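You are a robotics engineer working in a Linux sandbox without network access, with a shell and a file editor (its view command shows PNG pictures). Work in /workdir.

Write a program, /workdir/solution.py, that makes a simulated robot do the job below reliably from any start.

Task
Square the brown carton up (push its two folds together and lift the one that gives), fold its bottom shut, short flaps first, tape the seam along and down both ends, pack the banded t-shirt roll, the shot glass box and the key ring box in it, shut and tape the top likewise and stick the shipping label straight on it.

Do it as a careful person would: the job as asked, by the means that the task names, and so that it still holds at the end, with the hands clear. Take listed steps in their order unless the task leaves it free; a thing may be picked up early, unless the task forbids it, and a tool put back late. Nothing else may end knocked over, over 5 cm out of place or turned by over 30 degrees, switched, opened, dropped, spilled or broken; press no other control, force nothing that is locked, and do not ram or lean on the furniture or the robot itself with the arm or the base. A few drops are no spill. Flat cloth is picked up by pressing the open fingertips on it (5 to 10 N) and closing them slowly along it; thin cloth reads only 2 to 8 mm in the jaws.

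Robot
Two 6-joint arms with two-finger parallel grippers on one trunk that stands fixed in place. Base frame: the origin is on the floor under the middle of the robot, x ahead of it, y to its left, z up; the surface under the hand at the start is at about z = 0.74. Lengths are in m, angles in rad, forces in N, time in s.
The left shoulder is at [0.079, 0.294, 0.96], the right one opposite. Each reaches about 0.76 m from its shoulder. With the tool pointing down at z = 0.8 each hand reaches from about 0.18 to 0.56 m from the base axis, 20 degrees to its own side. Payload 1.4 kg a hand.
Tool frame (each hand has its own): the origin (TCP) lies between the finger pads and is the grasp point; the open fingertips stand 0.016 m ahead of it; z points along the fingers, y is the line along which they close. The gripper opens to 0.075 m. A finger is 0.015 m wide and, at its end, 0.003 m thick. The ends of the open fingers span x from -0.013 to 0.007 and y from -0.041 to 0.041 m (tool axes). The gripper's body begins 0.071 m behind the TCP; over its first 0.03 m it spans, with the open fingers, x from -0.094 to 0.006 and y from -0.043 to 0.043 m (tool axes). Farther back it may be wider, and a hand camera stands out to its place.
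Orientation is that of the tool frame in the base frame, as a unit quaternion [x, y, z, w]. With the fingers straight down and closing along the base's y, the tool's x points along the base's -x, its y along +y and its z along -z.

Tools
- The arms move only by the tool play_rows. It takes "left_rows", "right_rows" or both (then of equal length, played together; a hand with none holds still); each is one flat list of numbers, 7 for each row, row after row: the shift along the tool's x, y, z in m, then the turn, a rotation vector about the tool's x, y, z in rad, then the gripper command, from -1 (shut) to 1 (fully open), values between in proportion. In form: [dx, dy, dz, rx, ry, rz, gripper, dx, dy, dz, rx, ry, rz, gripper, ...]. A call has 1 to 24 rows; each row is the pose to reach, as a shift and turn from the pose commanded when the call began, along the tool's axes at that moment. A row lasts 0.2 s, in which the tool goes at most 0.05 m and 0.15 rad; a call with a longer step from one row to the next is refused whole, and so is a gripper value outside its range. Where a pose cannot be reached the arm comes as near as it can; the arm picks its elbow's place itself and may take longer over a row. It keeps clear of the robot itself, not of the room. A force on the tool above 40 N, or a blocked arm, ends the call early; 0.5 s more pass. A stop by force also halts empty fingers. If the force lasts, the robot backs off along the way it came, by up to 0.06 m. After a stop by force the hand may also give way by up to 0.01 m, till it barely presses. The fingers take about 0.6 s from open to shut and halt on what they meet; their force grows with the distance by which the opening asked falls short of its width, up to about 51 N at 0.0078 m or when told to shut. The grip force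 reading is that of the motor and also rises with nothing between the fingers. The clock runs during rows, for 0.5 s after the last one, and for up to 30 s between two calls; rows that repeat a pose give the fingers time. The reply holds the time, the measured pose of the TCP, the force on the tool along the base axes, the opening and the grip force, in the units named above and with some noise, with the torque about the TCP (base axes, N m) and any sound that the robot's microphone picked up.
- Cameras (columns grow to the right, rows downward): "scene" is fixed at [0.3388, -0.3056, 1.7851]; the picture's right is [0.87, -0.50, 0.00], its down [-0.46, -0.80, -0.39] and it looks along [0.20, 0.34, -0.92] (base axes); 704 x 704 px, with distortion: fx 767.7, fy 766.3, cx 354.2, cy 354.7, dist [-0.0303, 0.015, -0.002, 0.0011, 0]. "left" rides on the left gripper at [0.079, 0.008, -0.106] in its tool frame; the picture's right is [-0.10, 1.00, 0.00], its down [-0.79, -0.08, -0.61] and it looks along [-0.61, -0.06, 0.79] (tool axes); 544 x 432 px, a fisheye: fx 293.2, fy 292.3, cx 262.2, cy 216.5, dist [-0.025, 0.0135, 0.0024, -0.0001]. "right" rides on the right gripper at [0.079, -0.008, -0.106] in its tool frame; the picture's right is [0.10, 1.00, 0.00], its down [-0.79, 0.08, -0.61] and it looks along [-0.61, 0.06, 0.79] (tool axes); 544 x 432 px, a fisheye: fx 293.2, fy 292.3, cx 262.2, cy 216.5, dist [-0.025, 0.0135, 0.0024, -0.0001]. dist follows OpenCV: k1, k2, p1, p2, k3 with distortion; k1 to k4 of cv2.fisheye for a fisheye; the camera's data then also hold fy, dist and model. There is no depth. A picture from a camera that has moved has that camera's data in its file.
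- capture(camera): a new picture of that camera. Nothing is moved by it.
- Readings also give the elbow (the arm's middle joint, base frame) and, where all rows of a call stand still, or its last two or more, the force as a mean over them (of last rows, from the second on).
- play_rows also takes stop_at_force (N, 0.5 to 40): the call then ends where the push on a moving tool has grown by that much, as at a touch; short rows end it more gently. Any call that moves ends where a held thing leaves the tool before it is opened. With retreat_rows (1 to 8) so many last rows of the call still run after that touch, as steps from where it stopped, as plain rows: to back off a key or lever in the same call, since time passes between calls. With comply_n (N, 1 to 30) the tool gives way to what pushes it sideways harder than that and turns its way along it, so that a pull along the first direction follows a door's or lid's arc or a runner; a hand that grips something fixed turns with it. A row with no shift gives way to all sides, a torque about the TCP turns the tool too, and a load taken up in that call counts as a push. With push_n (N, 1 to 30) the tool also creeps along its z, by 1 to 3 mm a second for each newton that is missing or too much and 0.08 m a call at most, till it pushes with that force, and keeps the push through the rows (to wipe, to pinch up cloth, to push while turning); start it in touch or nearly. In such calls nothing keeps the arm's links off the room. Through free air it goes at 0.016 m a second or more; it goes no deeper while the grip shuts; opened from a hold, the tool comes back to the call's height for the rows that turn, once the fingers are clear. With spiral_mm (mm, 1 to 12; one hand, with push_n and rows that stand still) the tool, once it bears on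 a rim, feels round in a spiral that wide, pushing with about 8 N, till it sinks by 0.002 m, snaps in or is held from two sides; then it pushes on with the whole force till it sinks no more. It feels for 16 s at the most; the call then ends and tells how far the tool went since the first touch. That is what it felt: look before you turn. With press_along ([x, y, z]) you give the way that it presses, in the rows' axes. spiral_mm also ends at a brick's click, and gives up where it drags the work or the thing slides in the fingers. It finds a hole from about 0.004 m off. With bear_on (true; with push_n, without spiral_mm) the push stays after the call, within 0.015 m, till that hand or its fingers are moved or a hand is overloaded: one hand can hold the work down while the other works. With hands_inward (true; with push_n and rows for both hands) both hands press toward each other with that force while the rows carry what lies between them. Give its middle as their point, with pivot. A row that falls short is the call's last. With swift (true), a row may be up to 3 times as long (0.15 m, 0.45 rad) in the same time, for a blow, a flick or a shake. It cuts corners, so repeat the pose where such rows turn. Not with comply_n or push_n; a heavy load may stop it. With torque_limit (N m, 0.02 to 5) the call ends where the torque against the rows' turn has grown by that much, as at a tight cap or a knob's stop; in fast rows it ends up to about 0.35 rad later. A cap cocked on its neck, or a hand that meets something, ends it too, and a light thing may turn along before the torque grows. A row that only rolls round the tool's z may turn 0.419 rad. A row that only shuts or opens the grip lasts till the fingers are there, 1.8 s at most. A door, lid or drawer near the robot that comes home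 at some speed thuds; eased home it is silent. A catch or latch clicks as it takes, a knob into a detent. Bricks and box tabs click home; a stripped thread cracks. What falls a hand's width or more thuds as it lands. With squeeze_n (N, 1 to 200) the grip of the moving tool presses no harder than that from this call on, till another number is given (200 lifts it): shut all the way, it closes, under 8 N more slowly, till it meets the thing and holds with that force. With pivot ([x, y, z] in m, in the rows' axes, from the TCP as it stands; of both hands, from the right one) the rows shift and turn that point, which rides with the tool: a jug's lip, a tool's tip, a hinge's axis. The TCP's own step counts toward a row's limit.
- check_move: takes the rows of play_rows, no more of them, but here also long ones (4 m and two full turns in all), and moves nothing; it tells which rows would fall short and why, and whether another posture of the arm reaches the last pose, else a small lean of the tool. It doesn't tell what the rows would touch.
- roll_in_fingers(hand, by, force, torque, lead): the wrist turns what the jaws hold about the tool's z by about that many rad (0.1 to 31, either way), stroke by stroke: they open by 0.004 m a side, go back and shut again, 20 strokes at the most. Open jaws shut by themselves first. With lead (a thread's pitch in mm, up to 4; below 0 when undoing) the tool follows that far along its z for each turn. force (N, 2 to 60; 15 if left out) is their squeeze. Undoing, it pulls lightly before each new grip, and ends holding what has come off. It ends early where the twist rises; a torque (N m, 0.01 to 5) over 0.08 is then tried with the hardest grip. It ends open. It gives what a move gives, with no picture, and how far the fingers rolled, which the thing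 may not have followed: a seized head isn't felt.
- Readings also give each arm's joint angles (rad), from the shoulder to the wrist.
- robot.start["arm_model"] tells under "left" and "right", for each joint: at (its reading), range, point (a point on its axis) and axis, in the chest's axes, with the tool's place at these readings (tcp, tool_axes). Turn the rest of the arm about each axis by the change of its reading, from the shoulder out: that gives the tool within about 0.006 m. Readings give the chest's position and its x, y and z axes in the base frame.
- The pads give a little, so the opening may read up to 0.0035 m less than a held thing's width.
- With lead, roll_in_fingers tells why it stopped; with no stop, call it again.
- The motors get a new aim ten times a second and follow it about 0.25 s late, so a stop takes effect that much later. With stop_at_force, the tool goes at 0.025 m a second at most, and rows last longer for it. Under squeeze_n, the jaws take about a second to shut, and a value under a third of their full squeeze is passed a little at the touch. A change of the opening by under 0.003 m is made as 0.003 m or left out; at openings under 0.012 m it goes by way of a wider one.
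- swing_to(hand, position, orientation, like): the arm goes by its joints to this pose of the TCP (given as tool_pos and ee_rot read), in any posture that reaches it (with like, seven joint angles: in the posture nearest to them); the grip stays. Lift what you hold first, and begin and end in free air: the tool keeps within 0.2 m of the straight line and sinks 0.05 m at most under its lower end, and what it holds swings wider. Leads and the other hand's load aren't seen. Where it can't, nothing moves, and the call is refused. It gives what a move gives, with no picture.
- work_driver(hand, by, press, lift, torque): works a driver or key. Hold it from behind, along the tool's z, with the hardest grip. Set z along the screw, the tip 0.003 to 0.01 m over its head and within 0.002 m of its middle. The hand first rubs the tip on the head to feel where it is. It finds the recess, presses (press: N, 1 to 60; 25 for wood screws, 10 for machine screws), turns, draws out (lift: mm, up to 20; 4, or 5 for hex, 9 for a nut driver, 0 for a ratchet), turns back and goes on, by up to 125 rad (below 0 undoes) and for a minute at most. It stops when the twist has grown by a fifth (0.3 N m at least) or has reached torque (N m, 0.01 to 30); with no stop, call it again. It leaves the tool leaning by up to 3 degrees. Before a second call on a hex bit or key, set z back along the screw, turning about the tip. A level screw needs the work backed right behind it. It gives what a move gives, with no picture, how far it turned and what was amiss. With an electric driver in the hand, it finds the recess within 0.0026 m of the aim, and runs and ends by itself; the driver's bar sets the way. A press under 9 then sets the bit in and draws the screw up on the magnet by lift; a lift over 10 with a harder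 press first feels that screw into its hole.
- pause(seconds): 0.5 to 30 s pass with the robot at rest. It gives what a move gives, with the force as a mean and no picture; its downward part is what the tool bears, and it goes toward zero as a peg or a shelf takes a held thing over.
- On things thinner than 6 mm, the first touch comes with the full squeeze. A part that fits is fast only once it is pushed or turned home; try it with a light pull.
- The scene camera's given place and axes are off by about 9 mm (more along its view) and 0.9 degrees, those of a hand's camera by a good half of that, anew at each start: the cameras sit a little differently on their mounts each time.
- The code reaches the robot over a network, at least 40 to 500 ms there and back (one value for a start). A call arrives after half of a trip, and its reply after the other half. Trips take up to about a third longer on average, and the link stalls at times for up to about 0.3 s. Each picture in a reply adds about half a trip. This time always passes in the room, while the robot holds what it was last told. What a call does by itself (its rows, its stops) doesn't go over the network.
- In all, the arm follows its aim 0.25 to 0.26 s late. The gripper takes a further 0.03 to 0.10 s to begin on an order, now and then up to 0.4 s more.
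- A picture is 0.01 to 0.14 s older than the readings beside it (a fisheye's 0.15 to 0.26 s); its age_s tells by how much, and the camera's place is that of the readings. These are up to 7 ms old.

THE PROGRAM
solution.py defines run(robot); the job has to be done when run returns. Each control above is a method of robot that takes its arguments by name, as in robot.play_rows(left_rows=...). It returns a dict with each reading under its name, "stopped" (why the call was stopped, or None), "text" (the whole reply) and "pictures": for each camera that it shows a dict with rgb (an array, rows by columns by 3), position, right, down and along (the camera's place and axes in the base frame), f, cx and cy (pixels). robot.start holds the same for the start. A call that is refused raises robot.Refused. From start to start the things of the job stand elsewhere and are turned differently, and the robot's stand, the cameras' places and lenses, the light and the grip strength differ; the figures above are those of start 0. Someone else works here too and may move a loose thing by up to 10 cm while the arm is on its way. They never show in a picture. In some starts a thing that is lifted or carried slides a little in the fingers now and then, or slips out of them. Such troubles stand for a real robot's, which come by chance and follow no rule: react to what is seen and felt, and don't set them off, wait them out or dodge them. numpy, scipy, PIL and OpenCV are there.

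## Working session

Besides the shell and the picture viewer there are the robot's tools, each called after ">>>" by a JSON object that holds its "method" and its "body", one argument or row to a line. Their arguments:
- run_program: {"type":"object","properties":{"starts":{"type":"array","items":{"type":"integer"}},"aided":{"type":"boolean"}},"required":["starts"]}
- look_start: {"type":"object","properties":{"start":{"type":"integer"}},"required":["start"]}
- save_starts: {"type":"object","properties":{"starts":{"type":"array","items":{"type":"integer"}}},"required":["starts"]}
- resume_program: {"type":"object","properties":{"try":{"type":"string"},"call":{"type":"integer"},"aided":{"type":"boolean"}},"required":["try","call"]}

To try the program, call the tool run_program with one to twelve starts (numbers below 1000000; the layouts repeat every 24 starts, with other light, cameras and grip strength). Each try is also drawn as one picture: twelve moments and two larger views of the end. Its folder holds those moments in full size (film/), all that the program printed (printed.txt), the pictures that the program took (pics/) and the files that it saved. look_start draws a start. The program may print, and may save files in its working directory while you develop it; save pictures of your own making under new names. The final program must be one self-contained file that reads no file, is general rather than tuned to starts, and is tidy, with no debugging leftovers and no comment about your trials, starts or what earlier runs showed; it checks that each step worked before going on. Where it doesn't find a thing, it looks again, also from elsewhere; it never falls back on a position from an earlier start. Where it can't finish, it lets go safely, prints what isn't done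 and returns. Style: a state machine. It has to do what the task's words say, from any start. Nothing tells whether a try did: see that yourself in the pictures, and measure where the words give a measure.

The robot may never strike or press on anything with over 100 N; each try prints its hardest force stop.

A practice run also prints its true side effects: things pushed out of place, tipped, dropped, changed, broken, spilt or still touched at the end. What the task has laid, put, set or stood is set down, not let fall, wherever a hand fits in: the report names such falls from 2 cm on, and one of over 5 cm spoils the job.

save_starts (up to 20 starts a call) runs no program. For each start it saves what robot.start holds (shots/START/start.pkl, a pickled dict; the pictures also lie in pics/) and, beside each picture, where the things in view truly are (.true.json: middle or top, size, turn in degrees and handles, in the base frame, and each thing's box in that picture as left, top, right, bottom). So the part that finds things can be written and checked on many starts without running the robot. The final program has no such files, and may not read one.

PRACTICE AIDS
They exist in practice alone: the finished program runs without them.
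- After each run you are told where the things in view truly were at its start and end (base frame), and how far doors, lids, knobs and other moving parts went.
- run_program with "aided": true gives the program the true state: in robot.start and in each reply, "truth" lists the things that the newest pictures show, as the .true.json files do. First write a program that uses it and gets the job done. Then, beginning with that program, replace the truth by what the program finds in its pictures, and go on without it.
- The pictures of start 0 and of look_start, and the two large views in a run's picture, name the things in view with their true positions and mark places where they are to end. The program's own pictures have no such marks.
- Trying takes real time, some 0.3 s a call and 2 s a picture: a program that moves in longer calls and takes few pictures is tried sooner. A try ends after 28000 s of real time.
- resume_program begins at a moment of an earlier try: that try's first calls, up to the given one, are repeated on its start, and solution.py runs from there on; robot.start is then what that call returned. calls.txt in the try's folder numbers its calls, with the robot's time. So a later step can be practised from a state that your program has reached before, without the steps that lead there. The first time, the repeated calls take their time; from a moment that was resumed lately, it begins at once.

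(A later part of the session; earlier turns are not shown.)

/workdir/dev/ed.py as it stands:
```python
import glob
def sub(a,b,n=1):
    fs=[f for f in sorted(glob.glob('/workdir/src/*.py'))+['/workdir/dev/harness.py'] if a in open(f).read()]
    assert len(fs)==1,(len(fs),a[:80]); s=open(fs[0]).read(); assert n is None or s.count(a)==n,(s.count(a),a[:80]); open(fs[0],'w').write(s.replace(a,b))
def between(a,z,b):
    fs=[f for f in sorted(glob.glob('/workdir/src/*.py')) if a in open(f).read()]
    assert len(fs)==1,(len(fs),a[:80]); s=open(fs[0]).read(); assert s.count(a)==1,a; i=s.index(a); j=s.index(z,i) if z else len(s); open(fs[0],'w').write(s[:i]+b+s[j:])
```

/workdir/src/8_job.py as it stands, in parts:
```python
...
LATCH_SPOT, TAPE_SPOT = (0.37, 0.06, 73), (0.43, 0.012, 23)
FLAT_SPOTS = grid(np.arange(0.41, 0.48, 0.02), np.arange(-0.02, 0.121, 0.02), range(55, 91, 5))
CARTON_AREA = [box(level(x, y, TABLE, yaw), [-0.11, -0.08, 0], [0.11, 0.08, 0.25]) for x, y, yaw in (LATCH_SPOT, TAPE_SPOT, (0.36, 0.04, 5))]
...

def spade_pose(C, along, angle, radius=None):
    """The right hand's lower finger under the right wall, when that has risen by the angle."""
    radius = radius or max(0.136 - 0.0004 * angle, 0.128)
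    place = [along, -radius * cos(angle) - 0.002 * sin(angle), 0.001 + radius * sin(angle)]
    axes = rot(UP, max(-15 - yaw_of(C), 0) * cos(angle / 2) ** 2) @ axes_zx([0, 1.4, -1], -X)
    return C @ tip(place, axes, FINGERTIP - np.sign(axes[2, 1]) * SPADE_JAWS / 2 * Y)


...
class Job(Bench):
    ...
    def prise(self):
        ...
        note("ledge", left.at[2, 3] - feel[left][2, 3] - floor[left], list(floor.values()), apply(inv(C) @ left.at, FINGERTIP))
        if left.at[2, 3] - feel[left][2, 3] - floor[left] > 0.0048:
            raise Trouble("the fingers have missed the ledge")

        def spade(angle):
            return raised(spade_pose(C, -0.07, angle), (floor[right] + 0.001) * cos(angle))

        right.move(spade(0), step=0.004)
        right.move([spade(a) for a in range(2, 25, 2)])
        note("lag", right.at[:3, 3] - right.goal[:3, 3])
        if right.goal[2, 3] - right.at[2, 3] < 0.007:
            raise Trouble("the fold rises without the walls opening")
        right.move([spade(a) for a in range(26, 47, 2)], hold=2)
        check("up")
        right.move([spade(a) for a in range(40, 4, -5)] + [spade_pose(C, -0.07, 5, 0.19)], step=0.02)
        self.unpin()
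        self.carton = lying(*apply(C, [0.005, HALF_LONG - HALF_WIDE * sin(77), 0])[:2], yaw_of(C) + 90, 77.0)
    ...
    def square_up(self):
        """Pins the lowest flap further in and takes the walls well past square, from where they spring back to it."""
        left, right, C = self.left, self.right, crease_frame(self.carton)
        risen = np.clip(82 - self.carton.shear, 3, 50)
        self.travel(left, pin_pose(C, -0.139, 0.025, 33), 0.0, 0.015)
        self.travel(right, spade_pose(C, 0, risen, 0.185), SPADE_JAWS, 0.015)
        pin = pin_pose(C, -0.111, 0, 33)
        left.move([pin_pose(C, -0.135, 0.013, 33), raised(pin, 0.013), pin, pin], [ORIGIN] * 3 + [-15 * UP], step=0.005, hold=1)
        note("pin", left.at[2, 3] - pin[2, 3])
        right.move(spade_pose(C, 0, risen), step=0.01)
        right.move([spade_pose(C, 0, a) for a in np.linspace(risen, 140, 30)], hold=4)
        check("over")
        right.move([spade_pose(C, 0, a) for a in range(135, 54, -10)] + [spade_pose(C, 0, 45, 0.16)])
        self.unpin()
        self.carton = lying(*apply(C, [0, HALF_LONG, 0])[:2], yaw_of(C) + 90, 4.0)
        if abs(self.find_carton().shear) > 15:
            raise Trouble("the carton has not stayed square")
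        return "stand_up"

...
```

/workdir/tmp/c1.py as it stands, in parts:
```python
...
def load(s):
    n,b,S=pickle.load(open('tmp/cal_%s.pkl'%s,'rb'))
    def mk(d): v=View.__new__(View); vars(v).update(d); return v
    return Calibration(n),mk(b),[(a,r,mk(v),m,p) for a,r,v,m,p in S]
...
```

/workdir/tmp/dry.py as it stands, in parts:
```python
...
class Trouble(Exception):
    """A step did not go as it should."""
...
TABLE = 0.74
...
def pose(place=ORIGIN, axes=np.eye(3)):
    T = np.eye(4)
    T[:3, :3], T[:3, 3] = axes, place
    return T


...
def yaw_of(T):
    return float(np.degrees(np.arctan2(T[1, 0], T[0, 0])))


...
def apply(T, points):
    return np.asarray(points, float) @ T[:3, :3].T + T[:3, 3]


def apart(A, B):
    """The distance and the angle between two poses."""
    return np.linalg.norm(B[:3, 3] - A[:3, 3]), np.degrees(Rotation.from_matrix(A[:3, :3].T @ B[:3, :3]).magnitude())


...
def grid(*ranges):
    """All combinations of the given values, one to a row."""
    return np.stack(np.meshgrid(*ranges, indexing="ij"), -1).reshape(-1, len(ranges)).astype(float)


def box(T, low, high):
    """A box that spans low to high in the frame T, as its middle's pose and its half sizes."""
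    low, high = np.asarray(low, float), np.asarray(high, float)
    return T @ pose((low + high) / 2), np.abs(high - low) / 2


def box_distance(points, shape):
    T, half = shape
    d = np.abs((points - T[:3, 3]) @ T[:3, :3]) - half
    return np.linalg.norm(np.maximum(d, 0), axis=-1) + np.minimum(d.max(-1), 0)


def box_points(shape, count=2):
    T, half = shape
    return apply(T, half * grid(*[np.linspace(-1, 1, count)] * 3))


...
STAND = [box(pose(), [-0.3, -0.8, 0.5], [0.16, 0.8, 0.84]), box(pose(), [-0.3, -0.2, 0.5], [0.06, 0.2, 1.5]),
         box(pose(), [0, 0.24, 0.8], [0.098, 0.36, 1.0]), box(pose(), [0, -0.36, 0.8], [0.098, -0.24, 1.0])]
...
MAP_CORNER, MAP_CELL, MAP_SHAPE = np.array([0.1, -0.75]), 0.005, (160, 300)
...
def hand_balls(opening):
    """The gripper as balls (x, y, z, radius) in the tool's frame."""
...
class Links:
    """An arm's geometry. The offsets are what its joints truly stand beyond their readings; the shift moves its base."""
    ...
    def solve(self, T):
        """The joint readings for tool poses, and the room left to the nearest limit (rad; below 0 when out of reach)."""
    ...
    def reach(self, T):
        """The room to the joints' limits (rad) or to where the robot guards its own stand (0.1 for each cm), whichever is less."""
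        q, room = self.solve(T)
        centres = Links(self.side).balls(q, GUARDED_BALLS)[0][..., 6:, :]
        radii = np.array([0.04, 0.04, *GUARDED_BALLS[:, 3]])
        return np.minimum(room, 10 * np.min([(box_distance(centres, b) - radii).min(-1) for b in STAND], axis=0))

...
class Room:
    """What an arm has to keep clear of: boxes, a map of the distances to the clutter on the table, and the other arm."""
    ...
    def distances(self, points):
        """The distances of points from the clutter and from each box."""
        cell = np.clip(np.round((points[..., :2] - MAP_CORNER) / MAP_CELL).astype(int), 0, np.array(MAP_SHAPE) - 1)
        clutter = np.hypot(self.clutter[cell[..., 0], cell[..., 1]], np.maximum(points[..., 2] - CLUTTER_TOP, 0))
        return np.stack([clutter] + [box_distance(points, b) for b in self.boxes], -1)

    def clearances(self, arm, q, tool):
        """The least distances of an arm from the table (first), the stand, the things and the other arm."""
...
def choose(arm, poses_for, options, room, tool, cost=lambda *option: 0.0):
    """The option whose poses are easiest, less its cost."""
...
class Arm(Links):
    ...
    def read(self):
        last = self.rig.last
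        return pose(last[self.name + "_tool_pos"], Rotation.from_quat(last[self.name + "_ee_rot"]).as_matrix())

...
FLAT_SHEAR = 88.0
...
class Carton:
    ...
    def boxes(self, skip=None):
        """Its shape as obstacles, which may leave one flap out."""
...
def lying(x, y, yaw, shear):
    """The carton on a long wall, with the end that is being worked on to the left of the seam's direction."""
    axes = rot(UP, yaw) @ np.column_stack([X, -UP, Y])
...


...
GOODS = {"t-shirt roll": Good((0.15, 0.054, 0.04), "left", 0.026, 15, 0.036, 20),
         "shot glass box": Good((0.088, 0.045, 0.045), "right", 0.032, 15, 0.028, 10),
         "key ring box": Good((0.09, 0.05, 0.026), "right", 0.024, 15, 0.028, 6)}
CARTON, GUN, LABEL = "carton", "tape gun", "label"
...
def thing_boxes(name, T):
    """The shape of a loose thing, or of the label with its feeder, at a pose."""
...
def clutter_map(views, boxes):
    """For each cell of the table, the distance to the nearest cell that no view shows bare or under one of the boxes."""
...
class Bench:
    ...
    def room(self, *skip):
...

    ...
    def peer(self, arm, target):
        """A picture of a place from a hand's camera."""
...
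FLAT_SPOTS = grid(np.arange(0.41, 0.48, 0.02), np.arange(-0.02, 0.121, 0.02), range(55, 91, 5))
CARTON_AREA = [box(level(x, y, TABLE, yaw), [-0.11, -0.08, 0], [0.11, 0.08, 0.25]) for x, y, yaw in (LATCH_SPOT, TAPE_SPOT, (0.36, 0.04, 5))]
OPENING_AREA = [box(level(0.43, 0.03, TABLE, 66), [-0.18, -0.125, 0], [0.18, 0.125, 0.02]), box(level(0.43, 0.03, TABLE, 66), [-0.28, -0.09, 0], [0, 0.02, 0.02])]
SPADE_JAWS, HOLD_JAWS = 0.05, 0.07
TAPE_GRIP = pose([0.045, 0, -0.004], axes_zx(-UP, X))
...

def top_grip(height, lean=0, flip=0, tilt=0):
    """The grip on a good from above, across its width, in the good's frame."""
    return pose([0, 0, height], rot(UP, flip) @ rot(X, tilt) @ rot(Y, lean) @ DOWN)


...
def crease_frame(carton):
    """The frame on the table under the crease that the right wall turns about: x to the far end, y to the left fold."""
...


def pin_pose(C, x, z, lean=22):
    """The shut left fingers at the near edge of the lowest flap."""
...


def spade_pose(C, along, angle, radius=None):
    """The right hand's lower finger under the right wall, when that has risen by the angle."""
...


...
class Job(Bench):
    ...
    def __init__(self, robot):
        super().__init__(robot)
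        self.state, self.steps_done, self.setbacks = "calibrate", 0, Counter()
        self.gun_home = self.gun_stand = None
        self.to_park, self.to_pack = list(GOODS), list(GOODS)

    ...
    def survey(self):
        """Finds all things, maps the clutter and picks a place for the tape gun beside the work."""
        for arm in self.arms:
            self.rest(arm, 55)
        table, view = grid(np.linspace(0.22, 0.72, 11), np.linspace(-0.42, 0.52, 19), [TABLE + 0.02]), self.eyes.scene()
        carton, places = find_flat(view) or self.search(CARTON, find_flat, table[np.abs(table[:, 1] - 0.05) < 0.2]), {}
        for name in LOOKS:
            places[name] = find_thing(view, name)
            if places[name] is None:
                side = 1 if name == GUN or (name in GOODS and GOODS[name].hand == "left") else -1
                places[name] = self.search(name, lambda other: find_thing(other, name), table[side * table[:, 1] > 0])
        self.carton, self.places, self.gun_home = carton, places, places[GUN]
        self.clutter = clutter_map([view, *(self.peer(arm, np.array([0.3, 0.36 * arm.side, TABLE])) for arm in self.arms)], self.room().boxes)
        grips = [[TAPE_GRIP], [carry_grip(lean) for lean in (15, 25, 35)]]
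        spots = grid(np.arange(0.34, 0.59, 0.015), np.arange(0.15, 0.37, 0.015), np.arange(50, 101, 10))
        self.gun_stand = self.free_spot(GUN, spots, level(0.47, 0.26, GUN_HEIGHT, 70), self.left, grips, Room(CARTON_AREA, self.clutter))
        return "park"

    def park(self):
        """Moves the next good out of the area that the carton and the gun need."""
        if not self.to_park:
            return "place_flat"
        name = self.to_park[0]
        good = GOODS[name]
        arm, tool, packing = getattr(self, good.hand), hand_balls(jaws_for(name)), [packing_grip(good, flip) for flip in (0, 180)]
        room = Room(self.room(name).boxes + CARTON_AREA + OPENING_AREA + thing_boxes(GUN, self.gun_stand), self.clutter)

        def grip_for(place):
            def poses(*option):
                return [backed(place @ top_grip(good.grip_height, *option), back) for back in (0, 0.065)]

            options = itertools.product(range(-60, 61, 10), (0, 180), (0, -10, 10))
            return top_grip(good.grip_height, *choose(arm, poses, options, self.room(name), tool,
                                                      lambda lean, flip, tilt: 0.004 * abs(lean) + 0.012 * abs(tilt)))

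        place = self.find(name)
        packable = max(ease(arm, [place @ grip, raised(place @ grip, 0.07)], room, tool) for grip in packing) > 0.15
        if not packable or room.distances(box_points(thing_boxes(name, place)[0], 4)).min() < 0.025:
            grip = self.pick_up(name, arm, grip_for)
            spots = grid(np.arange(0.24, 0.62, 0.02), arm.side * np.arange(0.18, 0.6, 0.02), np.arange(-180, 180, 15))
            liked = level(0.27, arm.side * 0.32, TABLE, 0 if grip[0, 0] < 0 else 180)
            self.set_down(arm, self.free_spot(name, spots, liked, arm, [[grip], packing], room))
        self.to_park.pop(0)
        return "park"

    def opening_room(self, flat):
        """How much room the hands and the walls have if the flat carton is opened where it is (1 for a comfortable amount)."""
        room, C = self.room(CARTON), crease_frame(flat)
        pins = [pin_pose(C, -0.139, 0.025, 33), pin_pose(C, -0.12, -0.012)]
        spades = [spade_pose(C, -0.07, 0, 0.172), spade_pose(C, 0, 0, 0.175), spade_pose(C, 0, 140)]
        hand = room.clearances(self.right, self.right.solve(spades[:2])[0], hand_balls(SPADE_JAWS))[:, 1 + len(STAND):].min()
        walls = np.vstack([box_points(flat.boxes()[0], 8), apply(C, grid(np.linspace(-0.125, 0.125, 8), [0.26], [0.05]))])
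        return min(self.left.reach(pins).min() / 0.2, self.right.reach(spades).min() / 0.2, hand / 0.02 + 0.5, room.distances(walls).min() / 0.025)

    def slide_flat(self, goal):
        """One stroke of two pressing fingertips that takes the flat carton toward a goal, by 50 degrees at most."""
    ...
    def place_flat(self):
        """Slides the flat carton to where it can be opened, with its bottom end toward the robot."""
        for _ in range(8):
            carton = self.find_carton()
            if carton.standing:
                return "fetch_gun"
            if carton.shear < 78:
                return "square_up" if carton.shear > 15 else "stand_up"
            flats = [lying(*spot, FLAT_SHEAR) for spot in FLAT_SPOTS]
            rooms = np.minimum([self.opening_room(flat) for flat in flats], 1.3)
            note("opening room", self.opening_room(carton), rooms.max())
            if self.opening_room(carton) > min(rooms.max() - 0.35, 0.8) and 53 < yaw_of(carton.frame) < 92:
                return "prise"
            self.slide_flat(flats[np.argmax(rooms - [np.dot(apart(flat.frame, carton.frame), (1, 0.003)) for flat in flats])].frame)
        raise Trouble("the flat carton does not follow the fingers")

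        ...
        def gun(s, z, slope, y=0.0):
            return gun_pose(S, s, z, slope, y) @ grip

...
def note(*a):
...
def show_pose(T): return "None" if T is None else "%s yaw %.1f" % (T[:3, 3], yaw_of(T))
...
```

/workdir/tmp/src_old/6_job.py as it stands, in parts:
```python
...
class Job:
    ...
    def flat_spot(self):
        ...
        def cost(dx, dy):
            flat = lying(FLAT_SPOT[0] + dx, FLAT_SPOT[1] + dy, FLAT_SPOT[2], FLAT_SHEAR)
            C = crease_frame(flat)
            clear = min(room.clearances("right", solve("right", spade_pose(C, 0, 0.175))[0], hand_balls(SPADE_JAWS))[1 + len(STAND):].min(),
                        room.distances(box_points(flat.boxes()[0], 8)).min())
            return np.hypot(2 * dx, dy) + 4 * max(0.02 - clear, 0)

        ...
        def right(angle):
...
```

```bash
cd /workdir; python3 - <<'E'
exec(open('dev/ed.py').read())
sub('''        return np.minimum(room, 10 * np.min([(box_distance(centres, b) - radii).min(-1) for b in STAND], axis=0))''',
'''        clear = [(box_distance(centres, b) - radii).min(-1) for b in STAND] + [centres[..., 4, 2] - radii[4] - TABLE]
        return np.minimum(room, 10 * np.min(clear, axis=0))''')
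sub('''        """The room to the joints' limits (rad) or to where the robot guards its own stand (0.1 for each cm), whichever is less."""''',
'''        """The least room to the joints' limits (rad), to the robot's stand and from the camera to the table (0.1 for each cm)."""''')
sub('''def top_grip(height, lean=0, flip=0, tilt=0):
    """The grip on a good from above, across its width, in the good's frame."""
    return pose([0, 0, height], ''','''def top_grip(height, lean=0, flip=0, tilt=0, along=0.0):
    """The grip on a good from above, across its width, in the good's frame."""
    return pose([along, 0, height], ''')
sub('''            options = itertools.product(range(-60, 61, 10), (0, 180), (0, -10, 10))
            return top_grip(good.grip_height, *choose(arm, poses, options, self.room(name), tool,
                                                      lambda lean, flip, tilt: 0.004 * abs(lean) + 0.012 * abs(tilt)))''',
'''            options = itertools.product(range(-50, 51, 10), (0, 180), (0, -10, 10, -18, 18), (0, -0.022, 0.022))
            return top_grip(good.grip_height, *choose(arm, poses, options, self.room(name), tool,
                                                      lambda lean, flip, tilt, along: 0.004 * abs(lean) + 0.012 * abs(tilt) + 4 * abs(along)))''')
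sub('''        self.clutter = clutter_map([view, *(self.peer(arm, np.array([0.3, 0.36 * arm.side, TABLE])) for arm in self.arms)], self.room().boxes)''',
'''        corners = ((self.left, 0.55, 0.44), (self.left, 0.3, 0.36), (self.right, 0.3, -0.36))
        self.clutter = clutter_map([view, *(self.peer(arm, np.array([x, y, TABLE])) for arm, x, y in corners)], self.room().boxes)''')
sub('''        spades = [spade_pose(C, -0.07, 0, 0.172), spade_pose(C, 0, 0, 0.175), spade_pose(C, 0, 140)]
        hand = room.clearances(self.right, self.right.solve(spades[:2])[0], hand_balls(SPADE_JAWS))[:, 1 + len(STAND):].min()''',
'''        spades = [spade_pose(C, -0.07, 0, 0.172), spade_pose(C, -0.07, 5, 0.19), spade_pose(C, 0, 5, 0.185), spade_pose(C, 0, 140)]
        hand = room.clearances(self.right, self.right.solve(spades)[0], hand_balls(SPADE_JAWS))[:, 1 + len(STAND):].min()''')
E
X='SHOW=("spot","opening")' dev/dryall 12 7 10 9
```

```text
start 12 [ 0.   -0.15]
    spot tape gun [ 0.58  0.24 60.  ] 0.025 0.14
    spot t-shirt roll [ 0.26  0.24 75.  ] 0.02 0.35
    spot shot glass box [   0.34   -0.42 -135.  ] 0.029 0.26
    opening room 0.46631504422787906 0.73398391137694
    !!CLUTTER prise 1375: right -0.007
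    !!CLUTTER prise 1378: right -0.005
    !!CLUTTER prise 1392: right -0.003
start 7 [-0.05 -0.1 ]
    spot tape gun [ 0.505  0.285 70.   ] 0.025 0.23
    spot t-shirt roll [   0.3    0.3 -180. ] 0.031 0.22
    spot key ring box [  0.26  -0.4  120.  ] 0.031 0.27
    opening room -1.996093595292792 -0.3199999999999993
    opening room -0.3199999999999993 -0.3199999999999993
    !!REACH prise 1399: right 0.02 [ 0.038  0.484  2.607 -0.362  0.697  0.484] [ 0.3   -0.154  0.787]
    !!HIT square_up 1413:travel<travel right shot glass box -0.001
    !!HIT square_up 1417: right label -0.016
    !!HIT square_up 1418: right label -0.023
start 10 [ 0.  -0.1]
    spot tape gun [ 0.565  0.24  70.   ] 0.025 0.21
    spot t-shirt roll [   0.3    0.3 -180. ] 0.031 0.28
    spot shot glass box [ 0.28 -0.32  0.  ] 0.051 0.29
    opening room -0.39432609215661163 0.8469992097333646
    opening room 0.8469992097333757 0.8469992097333646
start 9 [-0.05 -0.05]
    spot tape gun [ 0.52  0.27 70.  ] 0.044 0.21
    spot key ring box [   0.28   -0.34 -180.  ] 0.028 0.23
    opening room -9.066832075706083 0.49572288934008146
    opening room 0.49572288934008146 0.49572288934008146
```

```bash
cd /workdir; cat > tmp/t2.py <<'E'
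exec(open('dev/lib.py').read())
M=pickle.load(open('tmp/maps.pkl','rb'))
L,R=Links(1.0),Links(-1.0)
for s in (7,9,10,5):
    clutter=M[s][0].astype(float).copy(); P=M[s][1]
    cells=grid(*[c+MAP_CELL*np.arange(n) for c,n in zip(MAP_CORNER,MAP_SHAPE)])
    bad=(clutter.ravel()==0)&(cells[:,0]>0.22)&~((cells[:,0]<0.38)&(cells[:,1]<-0.25))
    clutter=cv2.distanceTransform((~bad).reshape(MAP_SHAPE).astype(np.uint8),cv2.DIST_L2,5)*MAP_CELL
    room=Room(thing_boxes(GUN,P[GUN])+thing_boxes(LABEL,P[LABEL]),clutter); print(s,show_pose(P[GUN]),show_pose(P[LABEL]))
    for al in (0,-0.035):
        out=[]
        for sp in grid(np.arange(0.39, 0.50, 0.01), np.arange(-0.02, 0.121, 0.02), range(55, 96, 5)):
            flat=lying(*sp,FLAT_SHEAR); C=crease_frame(flat)
            pins = [pin_pose(C, -0.139, 0.025, 33), pin_pose(C, -0.12, -0.012)]
            spades = [spade_pose(C, -0.07, 0, 0.172), spade_pose(C, -0.07, 5, 0.18), spade_pose(C, al, 5, 0.175), spade_pose(C, al, 140)]
            hand = room.clearances(R, R.solve(spades)[0], hand_balls(SPADE_JAWS))[:, 1 + len(STAND):].min()
            walls = np.vstack([box_points(flat.boxes()[0], 8), apply(C, grid(np.linspace(-0.125, 0.125, 8), [0.26], [0.05]))])
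            v=(L.reach(pins).min() / 0.2, R.reach(spades).min() / 0.2, hand / 0.02 + 0.5, room.distances(walls).min() / 0.025)
            out.append((min(v),sp,np.round(v,2)))
        for o in sorted(out,key=lambda o:-o[0])[:2]: print('  ',al,o[1],o[2])
E
python3 tmp/t2.py
```

```text
7 [0.452 0.23  0.769] yaw 3.7 [ 0.477 -0.286  0.815] yaw -13.5
   0 [ 0.43  0.   70.  ] [ 0.98 -0.12 -0.03 -0.21]
   0 [ 0.42 -0.02 75.  ] [ 0.18  0.14 -0.28 -0.16]
   -0.035 [ 0.44 -0.02 75.  ] [1.04 1.11 0.09 0.03]
   -0.035 [ 0.43 -0.02 75.  ] [ 0.6   0.62  0.54 -0.06]
9 [0.55  0.248 0.769] yaw 1.5 [ 0.648 -0.223  0.815] yaw -26.5
   0 [ 0.46 -0.02 65.  ] [2.66 0.62 0.81 0.67]
   0 [ 0.45 -0.02 70.  ] [1.88 0.84 0.61 0.94]
   -0.035 [ 0.44 -0.02 75.  ] [1.04 1.11 1.1  1.16]
   -0.035 [ 0.45 -0.02 75.  ] [1.48 1.61 0.95 1.12]
10 [0.6   0.227 0.769] yaw -2.2 [ 0.71  -0.302  0.815] yaw -13.3
   0 [ 0.44 -0.02 75.  ] [1.04 1.11 2.66 1.17]
   0 [ 0.45 -0.02 75.  ] [1.48 1.61 2.36 0.96]
   -0.035 [ 0.44 -0.02 75.  ] [1.04 1.11 4.04 1.17]
   -0.035 [ 0.45 -0.02 75.  ] [1.48 1.61 3.7  0.96]
5 [0.539 0.364 0.769] yaw 1.2 [ 0.634 -0.121  0.815] yaw 0.5
   0 [ 0.45  0.1  70.  ] [1.07 0.84 0.81 0.68]
   0 [ 0.46  0.1  70.  ] [1.25 1.33 0.64 0.69]
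   -0.035 [ 0.44  0.08 75.  ] [1.04 1.11 1.06 1.32]
   -0.035 [ 0.46  0.08 70.  ] [1.44 1.33 1.03 1.16]
```

```bash
cd /workdir; python3 - <<'E'
exec(open('dev/ed.py').read())
sub('''def spade_pose(C, along, angle, radius=None):''','''def spade_pose(C, angle, radius=None, along=-0.07):''')
import re
s=open('src/8_job.py').read()
s=s.replace("spades = [spade_pose(C, -0.07, 0, 0.172), spade_pose(C, -0.07, 5, 0.19), spade_pose(C, 0, 5, 0.185), spade_pose(C, 0, 140)]",
 "spades = [spade_pose(C, 0, 0.172), spade_pose(C, 5, 0.18), spade_pose(C, 5, 0.175, -0.03), spade_pose(C, 140, along=-0.03)]")
s=s.replace("spade_pose(C, -0.07, 0, 0.172)","spade_pose(C, 0, 0.172)").replace("spade_pose(C, -0.07, angle)","spade_pose(C, angle)").replace("spade_pose(C, -0.07, 5, 0.19)","spade_pose(C, 5, 0.18)")
s=s.replace('''        risen = np.clip(82 - self.carton.shear, 3, 50)
''','''        risen = np.clip(82 - self.carton.shear, 3, 50)

        def spade(angle, radius=None):
            return spade_pose(C, angle, radius, -0.03)

''').replace("spade_pose(C, 0, risen, 0.185)","spade(risen, 0.177)").replace("spade_pose(C, 0, risen)","spade(risen)").replace("spade_pose(C, 0, a)","spade(a)").replace("spade_pose(C, 0, 45, 0.16)","spade(45, 0.16)")
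s=s.replace("FLAT_SPOTS = grid(np.arange(0.41, 0.48, 0.02), np.arange(-0.02, 0.121, 0.02), range(55, 91, 5))","FLAT_SPOTS = grid(np.arange(0.42, 0.471, 0.01), np.arange(-0.04, 0.121, 0.02), range(60, 86, 5))")
open('src/8_job.py','w').write(s)
E
grep -n "spade" src/8_job.py; X='SHOW=("opening",)' dev/dryall 12 7
```

```text
44:def spade_pose(C, angle, radius=None, along=-0.07):
194:        spades = [spade_pose(C, 0, 0.172), spade_pose(C, 5, 0.18), spade_pose(C, 5, 0.175, -0.03), spade_pose(C, 140, along=-0.03)]
195:        hand = room.clearances(self.right, self.right.solve(spades)[0], hand_balls(SPADE_JAWS))[:, 1 + len(STAND):].min()
197:        return min(self.left.reach(pins).min() / 0.2, self.right.reach(spades).min() / 0.2, hand / 0.02 + 0.5, room.distances(walls).min() / 0.025)
256:        feel = {left: pin_pose(C, -0.139, 0), right: spade_pose(C, 0, 0.172)}
273:        def spade(angle):
274:            return raised(spade_pose(C, angle), (floor[right] + 0.001) * cos(angle))
276:        right.move(spade(0), step=0.004)
277:        right.move([spade(a) for a in range(2, 25, 2)])
281:        right.move([spade(a) for a in range(26, 47, 2)], hold=2)
283:        right.move([spade(a) for a in range(40, 4, -5)] + [spade_pose(C, 5, 0.18)], step=0.02)
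297:        def spade(angle, radius=None):
298:            return spade_pose(C, angle, radius, -0.03)
301:        self.travel(right, spade(risen, 0.177), SPADE_JAWS, 0.015)
305:        right.move(spade(risen), step=0.01)
306:        right.move([spade(a) for a in np.linspace(risen, 140, 30)], hold=4)
308:        right.move([spade(a) for a in range(135, 54, -10)] + [spade(45, 0.16)])
start 12 [ 0.   -0.15]
    opening room 0.46631504422787906 0.907307083300708
    opening room 0.9060111287414594 0.907307083300708
start 7 [-0.05 -0.1 ]
    opening room -1.996093595292792 -0.15559135357275933
    opening room -0.15559135357275794 -0.15559135357275933
    !!HIT prise 1375: right shot glass box -0.01
    !!HIT prise 1378: right shot glass box -0.01
    !!HIT prise 1392: right shot glass box -0.007
    !!HIT prise 1399: right shot glass box -0.002
    !!HIT square_up 1417:travel<travel right shot glass box -0.003
    !!HIT square_up 1421: right shot glass box -0.0
    !!HIT square_up 1422: right label -0.013
```

```bash
cd /workdir; python3 - <<'E'
exec(open('dev/ed.py').read())
between('OPENING_AREA = ','SPADE_JAWS, HOLD_JAWS','')
sub('''self.room(name).boxes + CARTON_AREA + OPENING_AREA + thing_boxes(GUN, self.gun_stand), self.clutter)''','''self.room(name).boxes + CARTON_AREA + self.opening_area + thing_boxes(GUN, self.gun_stand), self.clutter)''')
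sub('''        self.gun_home = self.gun_stand = None
''','''        self.gun_home = self.gun_stand = self.opening_area = None
''')
sub('''        return "park"

    def park(self):''','''        flat = max(FLATS, key=lambda flat: self.opening_room(flat, self.room(CARTON, *GOODS)))
        self.opening_area = [flat.boxes()[0], box(crease_frame(flat), [-0.09, -0.27, 0], [0.05, 0, 0.02])]
        return "park"

    def park(self):''')
sub('''        """Finds all things, maps the clutter and picks a place for the tape gun beside the work."""''','''        """Finds all things, maps the clutter, and picks the places for opening the carton and for the tape gun."""''')
sub('''FLAT_SPOTS = grid(np.arange(0.42, 0.471, 0.01), np.arange(-0.04, 0.121, 0.02), range(60, 86, 5))''','''FLATS = [lying(*spot, FLAT_SHEAR) for spot in grid(np.arange(0.42, 0.471, 0.01), np.arange(-0.04, 0.121, 0.02), range(60, 86, 5))]''')
sub('''    def opening_room(self, flat):''','''    def opening_room(self, flat, room):''')
sub('''        room, C = self.room(CARTON), crease_frame(flat)
''','''        C = crease_frame(flat)
''')
between('''            flats = [lying(*spot, FLAT_SHEAR) for spot in FLAT_SPOTS]''','''        raise Trouble("the flat carton does not follow''','''            now, *rooms = np.minimum([self.opening_room(flat, self.room(CARTON)) for flat in (carton, *FLATS)], 1.3)
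            note("opening room", now, max(rooms))
            if now > min(max(rooms) - 0.35, 0.8) and 53 < yaw_of(carton.frame) < 92:
                return "prise"
            self.slide_flat(FLATS[np.argmax([room - np.dot(apart(flat.frame, carton.frame), (1, 0.003)) for flat, room in zip(FLATS, rooms)])].frame)
''')
E
X='SHOW=("opening",)' dev/dryall 12 7 5 9 | cut -c1-100
```

```text
start 12 [ 0.   -0.15]
    opening room 0.46631504422787906 1.2309523835166751
    opening room 1.2309523835166751 1.2309523835166751
    !!HIT turn_over 1721:travel<travel left t-shirt roll -0.0
    !!HIT turn_over 1722: left t-shirt roll -0.0
start 7 [-0.05 -0.1 ]
    opening room -1.996093595292792 -0.06399861918746141
    opening room -0.06399861918746447 -0.06399861918746141
    !!HIT square_up 1417:travel<travel right label -0.008
    !!HIT square_up 1421: right label -0.008
    !!HIT square_up 1422: right label -0.012
start 5 [-0.05  0.05]
    !!CLUTTER park 1300:pick_up right -0.013
    !!CLUTTER park 1300:grip<pick_up right -0.013
    opening room -0.7 1.1494043954726618
    opening room 1.1494043954726618 1.1494043954726618
    !!CLUTTER turn_over 1721:travel<travel right -0.003
start 9 [-0.05 -0.05]
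    opening room -7.246760893069306 0.8432044138798166
    opening room -0.1518987477298409 0.8432044138798166
    opening room 0.8264277788563507 0.8432044138798166
```

```bash
cd /workdir; dev/build MAX_TROUBLES=3
```

```text
(no output)
```

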